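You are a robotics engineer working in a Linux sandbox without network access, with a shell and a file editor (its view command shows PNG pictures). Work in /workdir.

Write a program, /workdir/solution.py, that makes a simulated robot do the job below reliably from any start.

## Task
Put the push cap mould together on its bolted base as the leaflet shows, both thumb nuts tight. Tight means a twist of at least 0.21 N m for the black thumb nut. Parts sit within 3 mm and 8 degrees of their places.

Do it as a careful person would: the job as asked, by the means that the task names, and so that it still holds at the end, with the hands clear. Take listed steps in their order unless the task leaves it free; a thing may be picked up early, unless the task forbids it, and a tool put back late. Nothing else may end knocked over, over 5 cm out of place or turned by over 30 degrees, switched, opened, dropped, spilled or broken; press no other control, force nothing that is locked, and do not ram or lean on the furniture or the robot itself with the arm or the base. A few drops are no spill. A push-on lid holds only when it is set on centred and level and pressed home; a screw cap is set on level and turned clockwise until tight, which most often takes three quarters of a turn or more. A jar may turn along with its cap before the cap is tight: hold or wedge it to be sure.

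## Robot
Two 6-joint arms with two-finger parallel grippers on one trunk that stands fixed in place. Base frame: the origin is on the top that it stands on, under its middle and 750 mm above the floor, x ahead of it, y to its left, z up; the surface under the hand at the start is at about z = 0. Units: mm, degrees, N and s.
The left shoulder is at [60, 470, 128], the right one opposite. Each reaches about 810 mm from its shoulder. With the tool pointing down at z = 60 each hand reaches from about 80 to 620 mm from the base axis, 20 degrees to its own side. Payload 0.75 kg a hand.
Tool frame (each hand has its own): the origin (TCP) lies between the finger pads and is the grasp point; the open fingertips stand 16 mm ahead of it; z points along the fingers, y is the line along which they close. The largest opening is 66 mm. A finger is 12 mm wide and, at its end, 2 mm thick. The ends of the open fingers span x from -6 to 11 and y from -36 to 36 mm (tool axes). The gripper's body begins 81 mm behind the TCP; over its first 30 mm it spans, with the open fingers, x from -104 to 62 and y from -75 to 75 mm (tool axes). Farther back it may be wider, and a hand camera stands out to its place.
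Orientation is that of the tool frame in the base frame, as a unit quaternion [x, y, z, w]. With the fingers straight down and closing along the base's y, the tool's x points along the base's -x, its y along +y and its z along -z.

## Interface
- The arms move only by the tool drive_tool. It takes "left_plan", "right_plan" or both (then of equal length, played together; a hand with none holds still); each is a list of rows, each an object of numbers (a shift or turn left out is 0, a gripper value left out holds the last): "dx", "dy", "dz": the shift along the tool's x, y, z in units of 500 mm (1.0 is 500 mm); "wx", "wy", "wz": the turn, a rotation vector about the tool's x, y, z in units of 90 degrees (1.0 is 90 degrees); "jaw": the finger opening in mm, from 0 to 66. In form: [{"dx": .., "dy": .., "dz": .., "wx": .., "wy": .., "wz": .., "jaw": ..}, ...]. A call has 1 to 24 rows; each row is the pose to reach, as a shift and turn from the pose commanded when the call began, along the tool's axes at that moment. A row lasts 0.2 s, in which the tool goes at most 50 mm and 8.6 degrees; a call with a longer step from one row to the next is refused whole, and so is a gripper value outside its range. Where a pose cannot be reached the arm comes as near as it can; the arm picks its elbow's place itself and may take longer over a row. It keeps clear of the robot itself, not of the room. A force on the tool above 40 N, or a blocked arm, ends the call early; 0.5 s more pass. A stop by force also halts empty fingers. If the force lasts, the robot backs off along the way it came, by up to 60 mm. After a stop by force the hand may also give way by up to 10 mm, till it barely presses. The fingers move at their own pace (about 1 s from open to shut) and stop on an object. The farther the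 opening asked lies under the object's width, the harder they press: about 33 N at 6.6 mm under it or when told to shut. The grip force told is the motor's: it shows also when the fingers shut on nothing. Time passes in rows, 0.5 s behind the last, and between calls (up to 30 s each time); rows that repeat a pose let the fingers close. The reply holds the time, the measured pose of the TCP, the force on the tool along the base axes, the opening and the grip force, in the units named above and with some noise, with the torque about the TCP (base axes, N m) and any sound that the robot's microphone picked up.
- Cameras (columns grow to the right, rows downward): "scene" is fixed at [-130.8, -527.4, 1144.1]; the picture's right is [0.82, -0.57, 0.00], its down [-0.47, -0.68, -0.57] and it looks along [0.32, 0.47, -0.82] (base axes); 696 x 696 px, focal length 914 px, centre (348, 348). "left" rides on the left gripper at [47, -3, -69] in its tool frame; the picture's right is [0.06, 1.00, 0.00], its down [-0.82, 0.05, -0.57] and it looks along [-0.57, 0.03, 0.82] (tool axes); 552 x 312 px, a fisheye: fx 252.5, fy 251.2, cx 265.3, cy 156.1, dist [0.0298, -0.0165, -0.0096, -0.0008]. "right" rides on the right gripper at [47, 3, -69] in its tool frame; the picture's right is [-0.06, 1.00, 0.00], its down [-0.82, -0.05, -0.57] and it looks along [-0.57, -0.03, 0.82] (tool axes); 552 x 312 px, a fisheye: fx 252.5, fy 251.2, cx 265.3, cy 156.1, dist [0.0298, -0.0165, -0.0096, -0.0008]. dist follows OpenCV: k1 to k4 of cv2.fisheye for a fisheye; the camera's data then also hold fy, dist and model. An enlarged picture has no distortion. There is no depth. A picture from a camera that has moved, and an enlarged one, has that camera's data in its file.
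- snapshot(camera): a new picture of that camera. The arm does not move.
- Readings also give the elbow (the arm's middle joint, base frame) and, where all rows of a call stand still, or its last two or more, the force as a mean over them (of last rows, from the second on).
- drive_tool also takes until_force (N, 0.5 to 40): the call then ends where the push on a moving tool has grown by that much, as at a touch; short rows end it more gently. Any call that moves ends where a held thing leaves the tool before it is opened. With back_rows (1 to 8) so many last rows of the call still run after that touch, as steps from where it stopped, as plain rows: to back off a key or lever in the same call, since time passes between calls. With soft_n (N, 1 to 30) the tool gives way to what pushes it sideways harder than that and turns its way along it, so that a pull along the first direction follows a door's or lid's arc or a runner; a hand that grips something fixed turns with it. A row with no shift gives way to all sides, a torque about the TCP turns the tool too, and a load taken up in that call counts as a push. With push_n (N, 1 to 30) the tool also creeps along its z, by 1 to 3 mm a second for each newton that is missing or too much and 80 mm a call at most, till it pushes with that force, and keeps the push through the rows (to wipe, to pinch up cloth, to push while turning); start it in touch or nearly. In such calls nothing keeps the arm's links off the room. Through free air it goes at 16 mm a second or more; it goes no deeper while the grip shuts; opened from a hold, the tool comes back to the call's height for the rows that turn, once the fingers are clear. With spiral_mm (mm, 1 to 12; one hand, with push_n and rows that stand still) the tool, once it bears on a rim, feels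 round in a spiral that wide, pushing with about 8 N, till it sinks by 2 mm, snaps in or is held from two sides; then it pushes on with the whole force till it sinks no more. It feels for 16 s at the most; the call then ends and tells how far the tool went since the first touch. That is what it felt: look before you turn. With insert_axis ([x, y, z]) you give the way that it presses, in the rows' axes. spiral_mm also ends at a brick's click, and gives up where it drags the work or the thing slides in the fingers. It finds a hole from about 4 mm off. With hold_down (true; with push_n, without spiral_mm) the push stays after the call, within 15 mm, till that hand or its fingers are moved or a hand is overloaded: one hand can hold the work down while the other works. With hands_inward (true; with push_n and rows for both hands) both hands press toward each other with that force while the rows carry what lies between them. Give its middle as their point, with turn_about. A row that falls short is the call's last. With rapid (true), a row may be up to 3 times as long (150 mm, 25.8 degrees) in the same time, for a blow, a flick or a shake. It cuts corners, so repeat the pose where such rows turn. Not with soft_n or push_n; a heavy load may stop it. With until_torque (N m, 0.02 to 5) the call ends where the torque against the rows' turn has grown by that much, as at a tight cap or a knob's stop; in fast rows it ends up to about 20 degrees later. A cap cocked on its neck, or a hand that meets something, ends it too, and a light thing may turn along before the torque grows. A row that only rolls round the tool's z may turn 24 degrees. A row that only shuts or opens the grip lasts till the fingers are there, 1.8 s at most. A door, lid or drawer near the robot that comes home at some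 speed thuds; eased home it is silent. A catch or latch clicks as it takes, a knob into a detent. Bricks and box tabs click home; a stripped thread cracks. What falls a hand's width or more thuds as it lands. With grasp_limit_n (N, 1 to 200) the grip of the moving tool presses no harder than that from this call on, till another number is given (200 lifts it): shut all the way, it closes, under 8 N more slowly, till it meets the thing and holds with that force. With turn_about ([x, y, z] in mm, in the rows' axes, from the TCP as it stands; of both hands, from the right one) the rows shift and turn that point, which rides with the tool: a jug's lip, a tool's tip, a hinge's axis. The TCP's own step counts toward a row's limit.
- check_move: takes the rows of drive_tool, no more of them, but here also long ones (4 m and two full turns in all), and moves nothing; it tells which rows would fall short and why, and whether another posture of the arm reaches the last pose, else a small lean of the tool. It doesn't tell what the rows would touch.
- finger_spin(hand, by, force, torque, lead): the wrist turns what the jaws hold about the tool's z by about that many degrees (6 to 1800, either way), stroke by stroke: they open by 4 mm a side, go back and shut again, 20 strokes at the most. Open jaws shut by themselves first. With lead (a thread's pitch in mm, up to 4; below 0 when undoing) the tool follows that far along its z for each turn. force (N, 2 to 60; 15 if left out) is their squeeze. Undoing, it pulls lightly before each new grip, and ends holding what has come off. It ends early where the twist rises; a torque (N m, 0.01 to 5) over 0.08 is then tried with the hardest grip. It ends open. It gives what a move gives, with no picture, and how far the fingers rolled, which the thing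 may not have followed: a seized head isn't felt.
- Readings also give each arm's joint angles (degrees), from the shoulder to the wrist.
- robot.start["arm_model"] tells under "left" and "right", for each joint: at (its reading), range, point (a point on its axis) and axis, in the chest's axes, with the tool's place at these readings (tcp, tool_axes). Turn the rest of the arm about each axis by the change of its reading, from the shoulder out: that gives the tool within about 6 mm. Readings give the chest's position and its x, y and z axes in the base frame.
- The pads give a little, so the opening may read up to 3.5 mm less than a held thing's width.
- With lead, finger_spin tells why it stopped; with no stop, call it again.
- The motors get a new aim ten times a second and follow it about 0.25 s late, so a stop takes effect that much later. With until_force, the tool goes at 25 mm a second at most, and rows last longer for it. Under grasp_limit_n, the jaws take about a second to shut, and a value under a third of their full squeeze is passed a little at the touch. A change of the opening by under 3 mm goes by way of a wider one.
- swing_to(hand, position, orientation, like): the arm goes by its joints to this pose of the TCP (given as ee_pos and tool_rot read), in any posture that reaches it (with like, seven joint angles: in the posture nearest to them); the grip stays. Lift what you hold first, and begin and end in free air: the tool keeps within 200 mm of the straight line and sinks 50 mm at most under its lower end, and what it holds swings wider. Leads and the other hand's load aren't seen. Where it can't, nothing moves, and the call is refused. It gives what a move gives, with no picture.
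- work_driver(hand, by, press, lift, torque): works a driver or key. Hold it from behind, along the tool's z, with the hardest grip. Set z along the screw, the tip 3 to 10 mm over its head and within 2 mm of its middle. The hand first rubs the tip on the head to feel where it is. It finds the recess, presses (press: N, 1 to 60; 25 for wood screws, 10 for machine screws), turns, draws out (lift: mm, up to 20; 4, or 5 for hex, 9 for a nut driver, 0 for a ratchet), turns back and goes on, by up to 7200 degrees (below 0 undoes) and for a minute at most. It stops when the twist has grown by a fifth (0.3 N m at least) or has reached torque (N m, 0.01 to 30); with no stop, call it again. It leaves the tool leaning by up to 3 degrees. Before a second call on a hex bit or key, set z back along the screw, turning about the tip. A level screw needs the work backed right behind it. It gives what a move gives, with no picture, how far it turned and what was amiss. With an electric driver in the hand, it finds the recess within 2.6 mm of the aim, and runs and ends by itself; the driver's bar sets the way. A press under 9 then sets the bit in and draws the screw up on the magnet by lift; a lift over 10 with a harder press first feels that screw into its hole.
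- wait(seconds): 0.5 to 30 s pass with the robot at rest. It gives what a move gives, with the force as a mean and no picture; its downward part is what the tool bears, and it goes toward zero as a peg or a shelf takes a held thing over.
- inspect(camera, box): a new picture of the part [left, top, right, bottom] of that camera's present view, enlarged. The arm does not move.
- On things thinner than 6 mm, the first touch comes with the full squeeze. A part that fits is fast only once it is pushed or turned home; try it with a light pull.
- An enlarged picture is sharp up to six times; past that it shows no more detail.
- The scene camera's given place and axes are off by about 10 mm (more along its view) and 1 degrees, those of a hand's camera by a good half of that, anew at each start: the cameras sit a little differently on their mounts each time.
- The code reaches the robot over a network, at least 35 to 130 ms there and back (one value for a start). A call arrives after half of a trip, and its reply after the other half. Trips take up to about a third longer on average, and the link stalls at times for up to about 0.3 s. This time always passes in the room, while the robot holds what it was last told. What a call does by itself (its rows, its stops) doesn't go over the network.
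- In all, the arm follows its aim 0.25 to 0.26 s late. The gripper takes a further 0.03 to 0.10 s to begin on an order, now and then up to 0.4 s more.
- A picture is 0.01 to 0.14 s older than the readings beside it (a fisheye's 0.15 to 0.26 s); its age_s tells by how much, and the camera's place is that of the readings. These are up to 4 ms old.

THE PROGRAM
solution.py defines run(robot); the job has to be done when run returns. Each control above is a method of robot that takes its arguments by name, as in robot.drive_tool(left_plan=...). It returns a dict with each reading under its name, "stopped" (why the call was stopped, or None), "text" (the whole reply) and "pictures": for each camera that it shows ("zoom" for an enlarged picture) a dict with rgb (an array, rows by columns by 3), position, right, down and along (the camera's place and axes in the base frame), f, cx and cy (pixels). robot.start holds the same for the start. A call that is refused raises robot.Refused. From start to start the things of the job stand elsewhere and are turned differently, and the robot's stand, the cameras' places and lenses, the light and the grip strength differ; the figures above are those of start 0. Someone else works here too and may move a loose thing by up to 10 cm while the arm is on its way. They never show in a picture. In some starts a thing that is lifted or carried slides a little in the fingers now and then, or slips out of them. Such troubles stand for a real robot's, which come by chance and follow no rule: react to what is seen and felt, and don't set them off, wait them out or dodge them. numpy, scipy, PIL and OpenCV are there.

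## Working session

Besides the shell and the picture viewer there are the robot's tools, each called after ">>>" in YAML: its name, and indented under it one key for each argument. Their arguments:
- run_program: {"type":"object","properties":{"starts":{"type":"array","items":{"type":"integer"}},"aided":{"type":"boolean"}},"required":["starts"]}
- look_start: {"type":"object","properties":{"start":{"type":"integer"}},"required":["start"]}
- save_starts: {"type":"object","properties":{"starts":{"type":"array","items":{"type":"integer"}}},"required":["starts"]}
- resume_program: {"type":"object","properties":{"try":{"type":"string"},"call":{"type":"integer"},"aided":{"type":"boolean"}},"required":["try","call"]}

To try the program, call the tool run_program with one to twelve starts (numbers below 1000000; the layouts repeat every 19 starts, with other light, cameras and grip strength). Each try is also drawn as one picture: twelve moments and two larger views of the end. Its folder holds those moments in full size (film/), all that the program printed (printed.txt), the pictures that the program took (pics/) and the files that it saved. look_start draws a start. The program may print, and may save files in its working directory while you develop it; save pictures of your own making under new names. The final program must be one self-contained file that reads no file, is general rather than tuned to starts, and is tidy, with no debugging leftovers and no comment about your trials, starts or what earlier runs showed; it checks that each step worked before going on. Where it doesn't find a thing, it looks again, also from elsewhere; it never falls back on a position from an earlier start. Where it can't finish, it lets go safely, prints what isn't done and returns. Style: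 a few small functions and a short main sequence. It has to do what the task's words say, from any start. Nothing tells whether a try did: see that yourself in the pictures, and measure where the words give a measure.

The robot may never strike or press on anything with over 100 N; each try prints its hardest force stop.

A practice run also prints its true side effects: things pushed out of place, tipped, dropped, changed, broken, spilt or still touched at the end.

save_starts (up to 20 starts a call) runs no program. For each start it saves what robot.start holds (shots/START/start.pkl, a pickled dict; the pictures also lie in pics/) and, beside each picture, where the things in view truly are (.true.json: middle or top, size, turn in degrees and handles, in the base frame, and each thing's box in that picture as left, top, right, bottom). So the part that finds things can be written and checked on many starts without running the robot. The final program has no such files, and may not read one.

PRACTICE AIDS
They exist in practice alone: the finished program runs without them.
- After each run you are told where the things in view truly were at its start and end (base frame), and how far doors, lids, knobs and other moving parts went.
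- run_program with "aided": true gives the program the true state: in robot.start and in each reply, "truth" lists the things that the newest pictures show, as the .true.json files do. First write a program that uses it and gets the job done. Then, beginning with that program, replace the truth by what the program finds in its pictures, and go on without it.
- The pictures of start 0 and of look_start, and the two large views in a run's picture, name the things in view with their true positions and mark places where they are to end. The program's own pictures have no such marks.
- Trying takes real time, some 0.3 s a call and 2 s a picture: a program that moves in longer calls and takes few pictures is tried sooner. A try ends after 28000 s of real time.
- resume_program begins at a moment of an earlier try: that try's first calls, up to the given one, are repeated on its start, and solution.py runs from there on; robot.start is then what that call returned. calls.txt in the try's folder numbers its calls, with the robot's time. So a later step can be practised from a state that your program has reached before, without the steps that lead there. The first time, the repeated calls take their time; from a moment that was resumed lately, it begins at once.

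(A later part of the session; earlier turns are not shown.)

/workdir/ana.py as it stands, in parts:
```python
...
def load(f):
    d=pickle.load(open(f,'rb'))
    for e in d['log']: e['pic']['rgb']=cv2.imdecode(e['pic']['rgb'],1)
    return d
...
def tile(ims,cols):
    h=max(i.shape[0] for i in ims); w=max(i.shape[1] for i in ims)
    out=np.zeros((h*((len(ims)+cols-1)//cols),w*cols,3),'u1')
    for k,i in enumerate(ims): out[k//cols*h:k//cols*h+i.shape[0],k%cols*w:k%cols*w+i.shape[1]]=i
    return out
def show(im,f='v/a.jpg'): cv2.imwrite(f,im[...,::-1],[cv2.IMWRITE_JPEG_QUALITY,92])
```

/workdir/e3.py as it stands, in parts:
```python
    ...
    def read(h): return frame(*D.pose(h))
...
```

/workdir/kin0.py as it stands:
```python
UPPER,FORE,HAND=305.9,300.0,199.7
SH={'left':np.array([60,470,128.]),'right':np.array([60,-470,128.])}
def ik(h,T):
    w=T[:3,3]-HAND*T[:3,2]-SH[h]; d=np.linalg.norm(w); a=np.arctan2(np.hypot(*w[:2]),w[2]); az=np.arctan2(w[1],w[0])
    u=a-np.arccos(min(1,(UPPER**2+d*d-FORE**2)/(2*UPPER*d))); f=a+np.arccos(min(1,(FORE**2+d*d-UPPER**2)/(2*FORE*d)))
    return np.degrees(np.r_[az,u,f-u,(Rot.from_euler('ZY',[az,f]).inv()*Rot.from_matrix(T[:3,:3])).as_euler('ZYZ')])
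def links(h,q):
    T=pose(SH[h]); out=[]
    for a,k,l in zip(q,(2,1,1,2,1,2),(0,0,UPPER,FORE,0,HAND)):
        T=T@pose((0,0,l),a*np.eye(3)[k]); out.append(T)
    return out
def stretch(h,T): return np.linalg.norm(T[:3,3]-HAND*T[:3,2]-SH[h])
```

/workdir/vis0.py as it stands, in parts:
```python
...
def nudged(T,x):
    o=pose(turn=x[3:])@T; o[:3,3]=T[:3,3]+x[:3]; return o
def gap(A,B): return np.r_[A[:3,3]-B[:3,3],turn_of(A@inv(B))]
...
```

>>> run_program:
  starts: [2,9,11,16]
  aided: true

```text
start 2: the program ran to its end; ended at 125 s after 118 calls; force stops 0; side effects: none; picture: runs/007_start2/film.png
truly, at the start (base frame, mm): black ejector plate middle [183.0, 226.0, 6.0], turned -176.0 degrees; blue retainer plate middle [423.0, 188.0, 5.0], turned 44.0 degrees; silver core plate middle [397.0, 437.0, 8.0], turned -166.0 degrees; gold cavity plate middle [480.0, 5.0, 10.0], turned -86.0 degrees; ejector pin middle [480.0, -150.0, 39.0], turned -90.0 degrees; red buffer middle [391.0, 338.0, 11.0], turned 66.0 degrees; grey spacer middle [112.0, -185.0, 22.0], turned 52.0 degrees; copper core middle [428.0, -234.0, 11.0], turned 88.0 degrees; brass guide bush middle [178.0, -33.0, 13.0], turned -137.0 degrees; ejector pin middle [480.0, -200.0, 39.0], turned -90.0 degrees; red buffer middle [300.0, 358.0, 11.0], turned -62.0 degrees; grey spacer middle [226.0, 35.0, 22.0], turned 131.0 degrees; copper core middle [279.0, -132.0, 11.0], turned -136.0 degrees; brass guide bush middle [510.0, -117.0, 13.0], turned 77.0 degrees; steel sprue bush middle [545.0, -252.0, 16.0], turned -16.0 degrees; black thumb nut middle [414.0, 41.0, 8.0], turned -5.0 degrees
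truly, at the end (base frame, mm): black ejector plate middle [183.0, 226.0, 6.0], turned -176.0 degrees; blue retainer plate middle [423.0, 188.0, 5.0], turned 44.0 degrees; silver core plate middle [397.0, 437.0, 8.0], turned -166.0 degrees; gold cavity plate middle [480.0, 5.0, 10.0], turned -86.0 degrees; ejector pin middle [480.0, -150.0, 39.0], turned -90.0 degrees; red buffer middle [391.0, 338.0, 11.0], turned 66.0 degrees; grey spacer middle [112.0, -185.0, 22.0], turned 52.0 degrees; copper core middle [428.0, -234.0, 11.0], turned 88.0 degrees; brass guide bush middle [178.0, -33.0, 13.0], turned -137.0 degrees; ejector pin middle [480.0, -200.0, 39.0], turned -90.0 degrees; red buffer middle [300.0, 358.0, 11.0], turned -62.0 degrees; grey spacer middle [226.0, 35.0, 22.0], turned 131.0 degrees; copper core middle [279.0, -132.0, 11.0], turned -136.0 degrees; steel sprue bush middle [545.0, -252.0, 16.0], turned -16.0 degrees; black thumb nut middle [414.0, 41.0, 8.0], turned -5.0 degrees; black thumb nut middle [199.0, -208.0, 8.0], turned 107.0 degrees

start 9: the program ran to its end; ended at 103 s after 102 calls; force stops 0; side effects: none; picture: runs/007_start9/film.png
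truly, at the start (base frame, mm): black ejector plate middle [208.0, 360.0, 6.0], turned 92.0 degrees; blue retainer plate middle [-56.0, 242.0, 5.0], turned 18.0 degrees; silver core plate middle [311.0, 283.0, 8.0], turned -111.0 degrees; gold cavity plate middle [324.0, 11.0, 10.0], turned 101.0 degrees; ejector pin middle [330.0, -200.0, 39.0], turned -90.0 degrees; red buffer middle [73.0, 27.0, 11.0], turned -96.0 degrees; grey spacer middle [13.0, -200.0, 22.0], turned -10.0 degrees; copper core middle [104.0, -334.0, 11.0], turned 58.0 degrees; brass guide bush middle [227.0, -381.0, 13.0], turned 47.0 degrees; ejector pin middle [330.0, -250.0, 39.0], turned -90.0 degrees; red buffer middle [191.0, 147.0, 11.0], turned 132.0 degrees; grey spacer middle [221.0, -141.0, 22.0], turned -164.0 degrees; copper core middle [63.0, -272.0, 11.0], turned 83.0 degrees; brass guide bush middle [164.0, -189.0, 13.0], turned -176.0 degrees; steel sprue bush middle [231.0, -264.0, 16.0], turned -58.0 degrees; black thumb nut middle [170.0, -347.0, 8.0], turned -12.0 degrees
truly, at the end (base frame, mm): black ejector plate middle [208.0, 360.0, 6.0], turned 92.0 degrees; blue retainer plate middle [-56.0, 242.0, 5.0], turned 18.0 degrees; silver core plate middle [311.0, 283.0, 8.0], turned -111.0 degrees; gold cavity plate middle [324.0, 11.0, 10.0], turned 101.0 degrees; ejector pin middle [330.0, -200.0, 39.0], turned -90.0 degrees; red buffer middle [73.0, 27.0, 11.0], turned -96.0 degrees; grey spacer middle [13.0, -200.0, 22.0], turned -10.0 degrees; copper core middle [104.0, -334.0, 11.0], turned 58.0 degrees; brass guide bush middle [227.0, -381.0, 13.0], turned 47.0 degrees; ejector pin middle [330.0, -250.0, 39.0], turned -90.0 degrees; red buffer middle [191.0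, 147.0, 11.0], turned 132.0 degrees; grey spacer middle [221.0, -141.0, 22.0], turned -164.0 degrees; copper core middle [63.0, -272.0, 11.0], turned 83.0 degrees; brass guide bush middle [164.0, -189.0, 13.0], turned -176.0 degrees; steel sprue bush middle [231.0, -264.0, 16.0], turned -58.0 degrees; black thumb nut middle [170.0, -347.0, 8.0], turned -12.0 degrees

start 11: the program ran to its end; ended at 120 s after 114 calls; force stops 0; side effects: none; picture: runs/007_start11/film.png
truly, at the start (base frame, mm): black ejector plate middle [205.0, 507.0, 6.0], turned 159.0 degrees; blue retainer plate middle [341.0, 312.0, 5.0], turned 91.0 degrees; silver core plate middle [399.0, 478.0, 8.0], turned -90.0 degrees; gold cavity plate middle [465.0, 116.0, 10.0], turned -82.0 degrees; ejector pin middle [480.0, -100.0, 39.0], turned -90.0 degrees; red buffer middle [99.0, 301.0, 11.0], turned -174.0 degrees; grey spacer middle [348.0, -45.0, 22.0], turned 122.0 degrees; copper core middle [292.0, -269.0, 11.0], turned -95.0 degrees; brass guide bush middle [395.0, 46.0, 13.0], turned -66.0 degrees; ejector pin middle [480.0, -150.0, 39.0], turned -90.0 degrees; red buffer middle [233.0, 349.0, 11.0], turned -157.0 degrees; grey spacer middle [630.0, -185.0, 22.0], turned -125.0 degrees; copper core middle [210.0, -73.0, 11.0], turned 148.0 degrees; brass guide bush middle [190.0, 70.0, 13.0], turned 35.0 degrees; steel sprue bush middle [154.0, -178.0, 16.0], turned -23.0 degrees; black thumb nut middle [358.0, -185.0, 8.0], turned -178.0 degrees
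truly, at the end (base frame, mm): black ejector plate middle [205.0, 507.0, 6.0], turned 159.0 degrees; blue retainer plate middle [341.0, 312.0, 5.0], turned 91.0 degrees; silver core plate middle [399.0, 478.0, 8.0], turned -90.0 degrees; gold cavity plate middle [465.0, 116.0, 10.0], turned -82.0 degrees; ejector pin middle [480.0, -100.0, 39.0], turned -90.0 degrees; red buffer middle [99.0, 301.0, 11.0], turned -174.0 degrees; grey spacer middle [348.0, -45.0, 22.0], turned 122.0 degrees; copper core middle [292.0, -269.0, 11.0], turned -95.0 degrees; brass guide bush middle [395.0, 46.0, 13.0], turned -66.0 degrees; ejector pin middle [480.0, -150.0, 39.0], turned -90.0 degrees; red buffer middle [233.0, 349.0, 11.0], turned -157.0 degrees; grey spacer middle [630.0, -185.0, 22.0], turned -125.0 degrees; copper core middle [210.0, -73.0, 11.0], turned 148.0 degrees; brass guide bush middle [190.0, 70.0, 13.0], turned 35.0 degrees; steel sprue bush middle [154.0, -178.0, 16.0], turned -23.0 degrees; black thumb nut middle [358.0, -185.0, 8.0], turned -178.0 degrees

start 16: the program ran to its end; ended at 123 s after 118 calls; force stops 0; side effects: none; picture: runs/007_start16/film.png
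truly, at the start (base frame, mm): black ejector plate middle [154.0, 247.0, 6.0], turned -104.0 degrees; blue retainer plate middle [325.0, 161.0, 5.0], turned -123.0 degrees; silver core plate middle [403.0, 318.0, 8.0], turned -66.0 degrees; gold cavity plate middle [400.0, -67.0, 10.0], turned -135.0 degrees; ejector pin middle [430.0, -200.0, 39.0], turned -90.0 degrees; red buffer middle [262.0, 379.0, 11.0], turned -60.0 degrees; grey spacer middle [385.0, 51.0, 22.0], turned -64.0 degrees; copper core middle [145.0, -224.0, 11.0], turned 38.0 degrees; brass guide bush middle [351.0, -173.0, 13.0], turned 100.0 degrees; ejector pin middle [430.0, -250.0, 39.0], turned -90.0 degrees; red buffer middle [227.0, 301.0, 11.0], turned 75.0 degrees; grey spacer middle [311.0, -279.0, 22.0], turned 53.0 degrees; copper core middle [24.0, -182.0, 11.0], turned -43.0 degrees; brass guide bush middle [504.0, -280.0, 13.0], turned -167.0 degrees; steel sprue bush middle [211.0, -383.0, 16.0], turned -147.0 degrees; black thumb nut middle [150.0, -95.0, 8.0], turned 130.0 degrees
truly, at the end (base frame, mm): black ejector plate middle [154.0, 247.0, 6.0], turned -104.0 degrees; blue retainer plate middle [325.0, 161.0, 5.0], turned -123.0 degrees; silver core plate middle [403.0, 318.0, 8.0], turned -66.0 degrees; gold cavity plate middle [400.0, -67.0, 10.0], turned -135.0 degrees; ejector pin middle [430.0, -200.0, 39.0], turned -90.0 degrees; red buffer middle [262.0, 379.0, 11.0], turned -60.0 degrees; grey spacer middle [385.0, 51.0, 22.0], turned -64.0 degrees; copper core middle [145.0, -224.0, 11.0], turned 38.0 degrees; brass guide bush middle [351.0, -173.0, 13.0], turned 100.0 degrees; ejector pin middle [430.0, -250.0, 39.0], turned -90.0 degrees; red buffer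 middle [227.0, 301.0, 11.0], turned 75.0 degrees; grey spacer middle [311.0, -279.0, 22.0], turned 53.0 degrees; copper core middle [24.0, -182.0, 11.0], turned -43.0 degrees; brass guide bush middle [504.0, -280.0, 13.0], turned -167.0 degrees; steel sprue bush middle [211.0, -383.0, 16.0], turned -147.0 degrees; black thumb nut middle [150.0, -95.0, 8.0], turned 130.0 degrees
```

```bash
cd /workdir; for s in 2 9 11 16; do cp runs/007_start$s/log.pkl data/sur$s.pkl; done; cat > t1.py <<'EOF'
from ana import *
from vis0 import *
exec(open('kin0.py').read())
ims=[]
for s in (2,9,11,16):
    d=load(f'data/sur{s}.pkl'); M=d['log'][-1]['moves']
    for h in SH:
        m=[x for x in M if x[0]==h]; qc=np.array([ik(h,x[2]) for x in m]); qm=np.array([ik(h,x[3]) for x in m])
        e=(qc-qm)[1:]; dq=np.array([ik(h,b[2])-ik(h,nudged(b[2],.1*gap(a[2],b[2]))) for a,b in zip(m,m[1:])])*10
        print(s,h,' '.join('%5.2f/%5.2f(%.2f)'%(np.median(e[dq[:,j]>2,j]),np.median(e[dq[:,j]<-2,j]),np.std(e[dq[:,j]>2,j])) for j in (0,1,2,4,5)))
        if s==2 and h=='left':
            for x,a,b in zip(m,qc,qm):
                if x[1]: print(x[1],a-b,gap(x[3],x[2]),x[4])
    if s in(2,16): ims+=[e['pic']['rgb'] for e in d['log'] if e['tag']=='survey']
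show(cv2.resize(tile(ims,5),None,fx=.7,fy=.7,interpolation=cv2.INTER_AREA))
EOF
python3 t1.py
```

```text
Traceback (most recent call last):
  File "/workdir/t1.py", line 6, in <module>
    d=load(f'data/sur{s}.pkl'); M=d['log'][-1]['moves']
  File "/workdir/ana.py", line 6, in load
    for e in d['log']: e['pic']['rgb']=cv2.imdecode(e['pic']['rgb'],1)
                                       ~~~~~~~~~~~~^^^^^^^^^^^^^^^^^^^
cv2.error: OpenCV(4.12.0) /io/opencv/modules/imgcodecs/src/loadsave.cpp:1268: error: (-215:Assertion failed) buf.checkVector(1, CV_8U) > 0 in function 'imdecode_'
```

View /workdir/v/a.jpg

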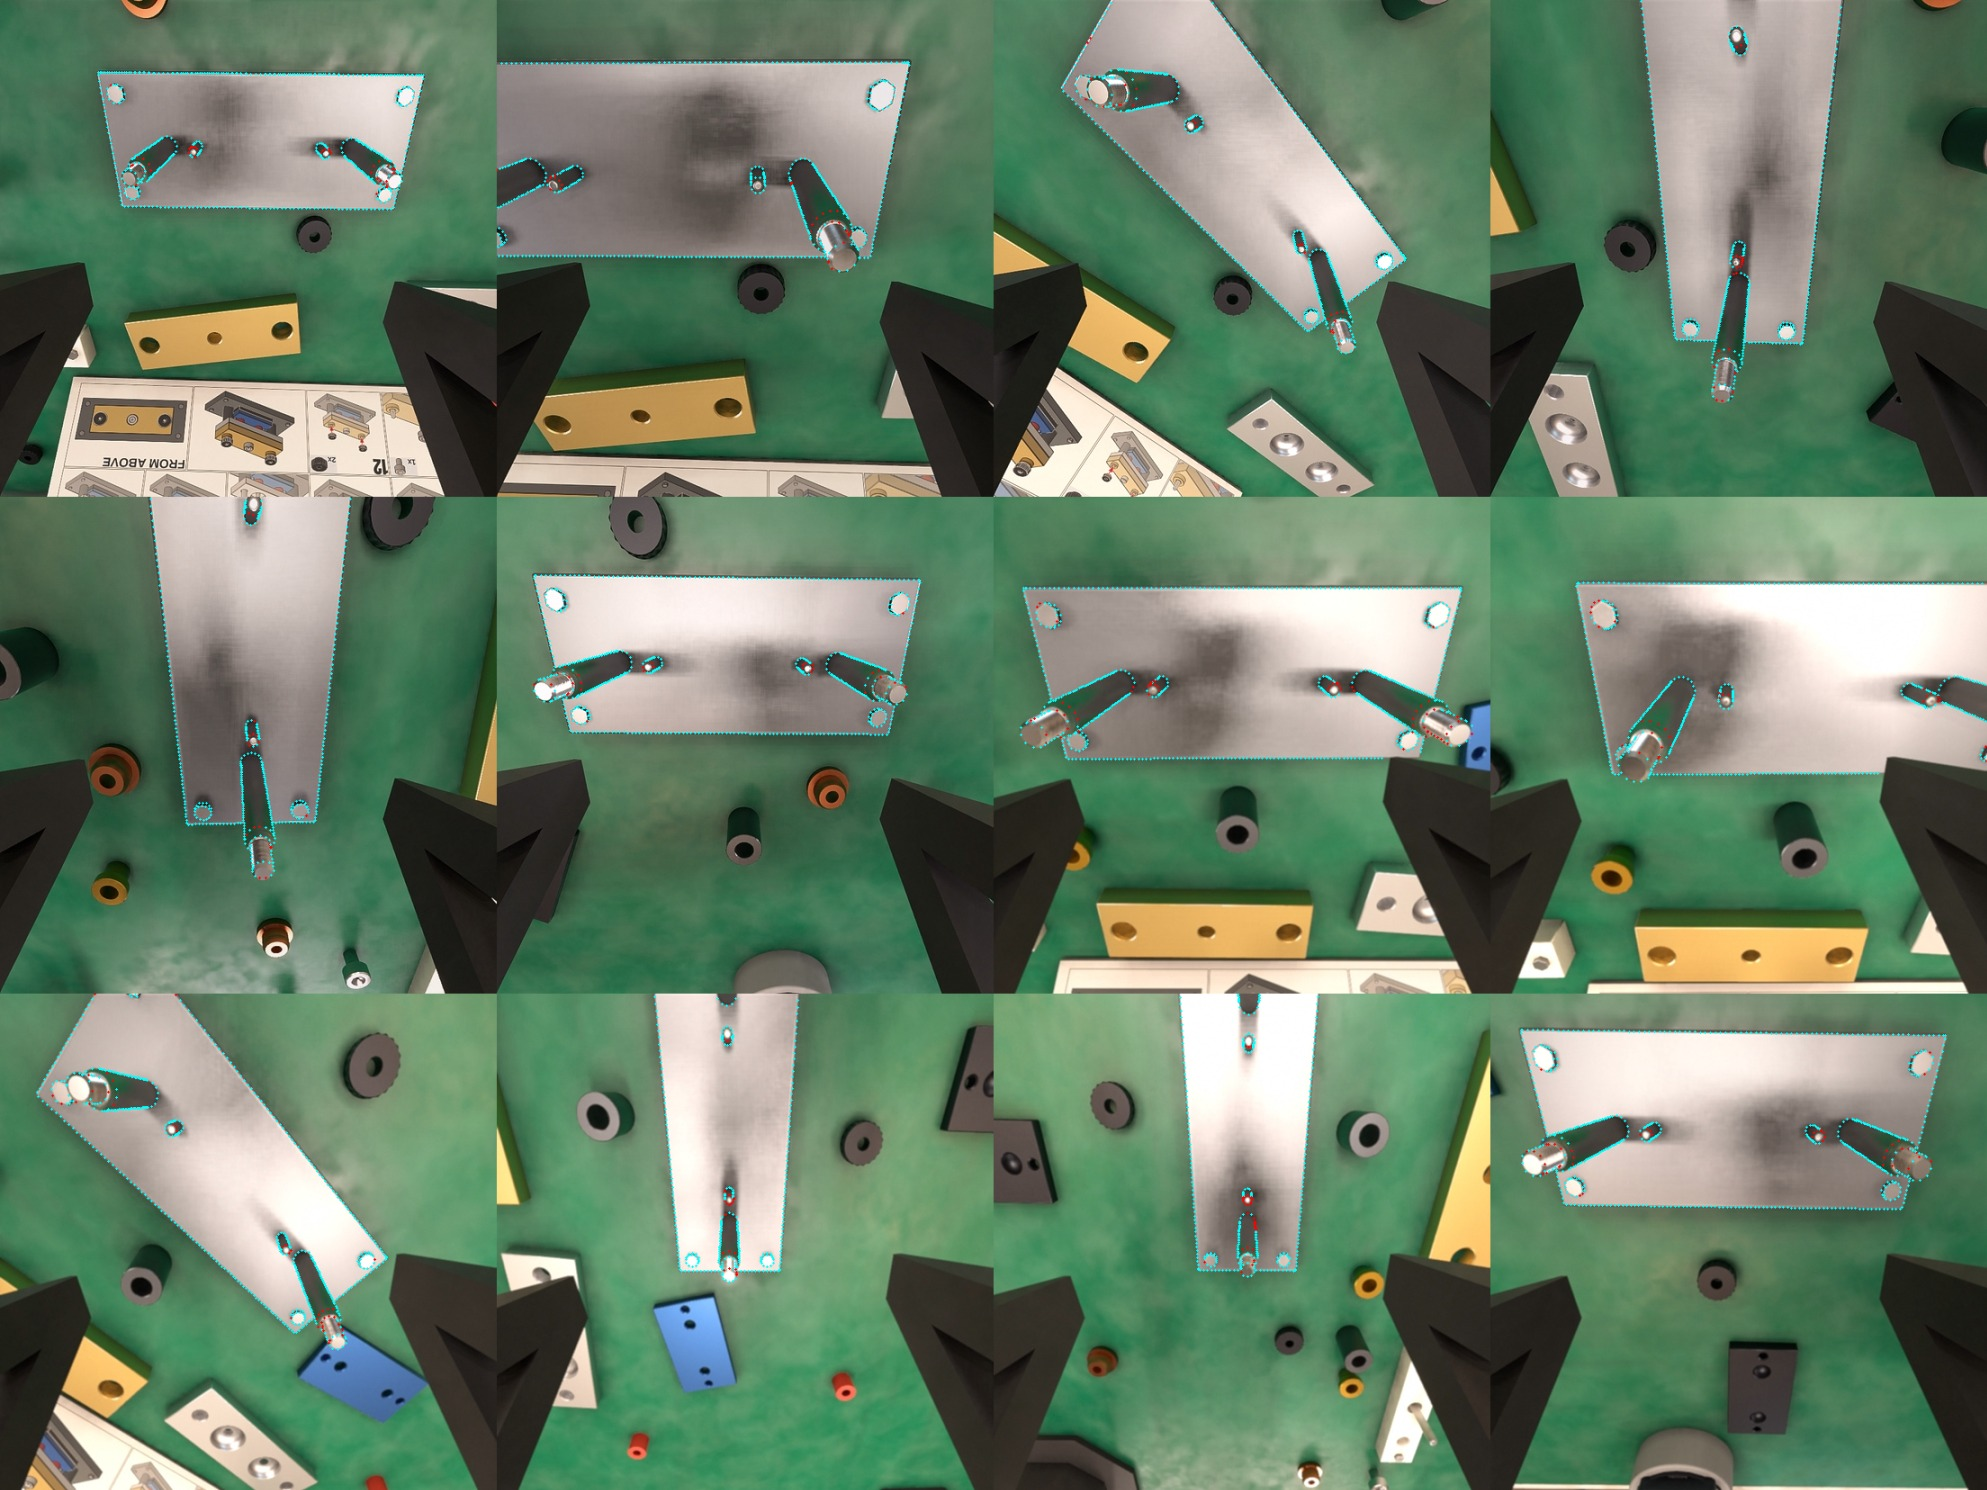

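```bash
cd /workdir && sed -i "s/    for e in d\['log'\]: e\['pic'\]\['rgb'\]=cv2.imdecode(e\['pic'\]\['rgb'\],1)/    for e in d['log']: e['pic']=dict(e['pic'],rgb=cv2.imdecode(e['pic']['rgb'],1))/" ana.py && rm v/a.jpg && python3 t1.py
```

```text
2 left  0.20/-0.12(0.23) -0.27/-1.29(0.39) -0.22/-1.03(0.29)  0.18/ 0.02(0.32)  0.24/-0.10(0.28)
down [ 0.09 -0.47 -0.03 -0.1  -0.42  0.34] [-0.7   0.5  -3.4   0.8   0.47  0.25] [1.6, -2.0, 3.6]
down [ 0.1  -0.5   0.19 -0.19 -0.39  0.26] [ 0.    0.   -2.5   0.68  0.27  0.16] [0.3, -0.2, 3.7]
down [ 0.09 -0.46  0.21 -0.19 -0.46  0.26] [-0.1   0.2  -2.1   0.68  0.27  0.16] [0.3, -0.8, 2.4]
still [ 0.09 -0.47  0.14 -0.19 -0.38  0.26] [-0.1   0.2  -2.5   0.68  0.27  0.16] [0.1, -1.3, 2.9]
up [ 0.13 -0.57 -1.03 -0.19  0.02  0.39] [-1.9   2.1  -9.3   1.38  0.79  0.25] [-4.7, 5.2, -3.9]
up [ 0.1  -0.59 -0.78 -0.13 -0.07  0.2 ] [-1.3   1.3  -8.1   1.23  0.75  0.1 ] [-5.8, 7.5, -4.6]
down [ 0.3  -0.97 -0.01 -0.17 -0.27  0.32] [-0.3  -1.   -5.2   0.73  1.03 -0.  ] [5.4, -3.7, 2.1]
down [ 0.33 -0.69  0.02 -0.27 -0.25  0.36] [-0.4  -0.7  -3.5   0.66  0.68 -0.  ] [4.0, -2.8, 3.7]
down [ 0.24 -0.39 -0.09 -0.26 -0.09  0.29] [-0.5  -0.2  -2.5   0.48  0.38 -0.  ] [0.7, -1.9, 3.1]
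still [ 0.22 -0.36 -0.17 -0.26 -0.03  0.26] [-0.6   0.   -2.8   0.48  0.38 -0.  ] [0.9, -1.4, 3.4]
up [ 0.23 -0.86 -1.02 -0.19  0.06  0.26] [-3.1   1.   -9.8   1.02  1.53 -0.  ] [-1.8, 0.4, -4.1]
up [ 0.26 -1.11 -1.11 -0.19  0.28  0.28] [ -2.1    0.3  -11.6    1.07   1.63  -0.  ] [0.3, 0.5, -5.3]
2 right  0.08/-0.07(0.17) -0.19/-1.45(0.20) -0.18/-1.33(0.23)  0.28/ 0.02(0.31)  0.17/-0.15(0.23)
9 left  0.06/-0.27(0.22) -0.25/-1.28(0.26) -0.15/-1.34(0.38)  0.22/ 0.10(0.35)  0.27/-0.36(0.27)
9 right  0.05/-0.14(0.18) -0.28/-1.19(0.26)  0.03/-1.17(0.24)  0.16/-0.08(0.27)  0.48/-0.48(0.31)
11 left  0.33/-0.11(0.26) -0.25/-1.17(0.30) -0.02/-1.19(0.13)  0.25/-0.18(0.23)  0.41/-0.34(0.18)
11 right  0.16/-0.21(0.19) -0.29/-1.21(0.34) -0.13/-1.17(0.23)  0.18/-0.13(0.25)  0.26/-0.25(0.08)
16 left  0.21/-0.13(0.28) -0.19/-1.03(0.39)  0.16/-1.30(0.38)  0.25/-0.27(0.25)  0.26/-0.58(0.38)
16 right  0.07/-0.24(0.18) -0.27/-1.09(0.37)  0.05/-1.13(0.21)  0.21/-0.23(0.29)  0.30/-0.18(0.24)
```

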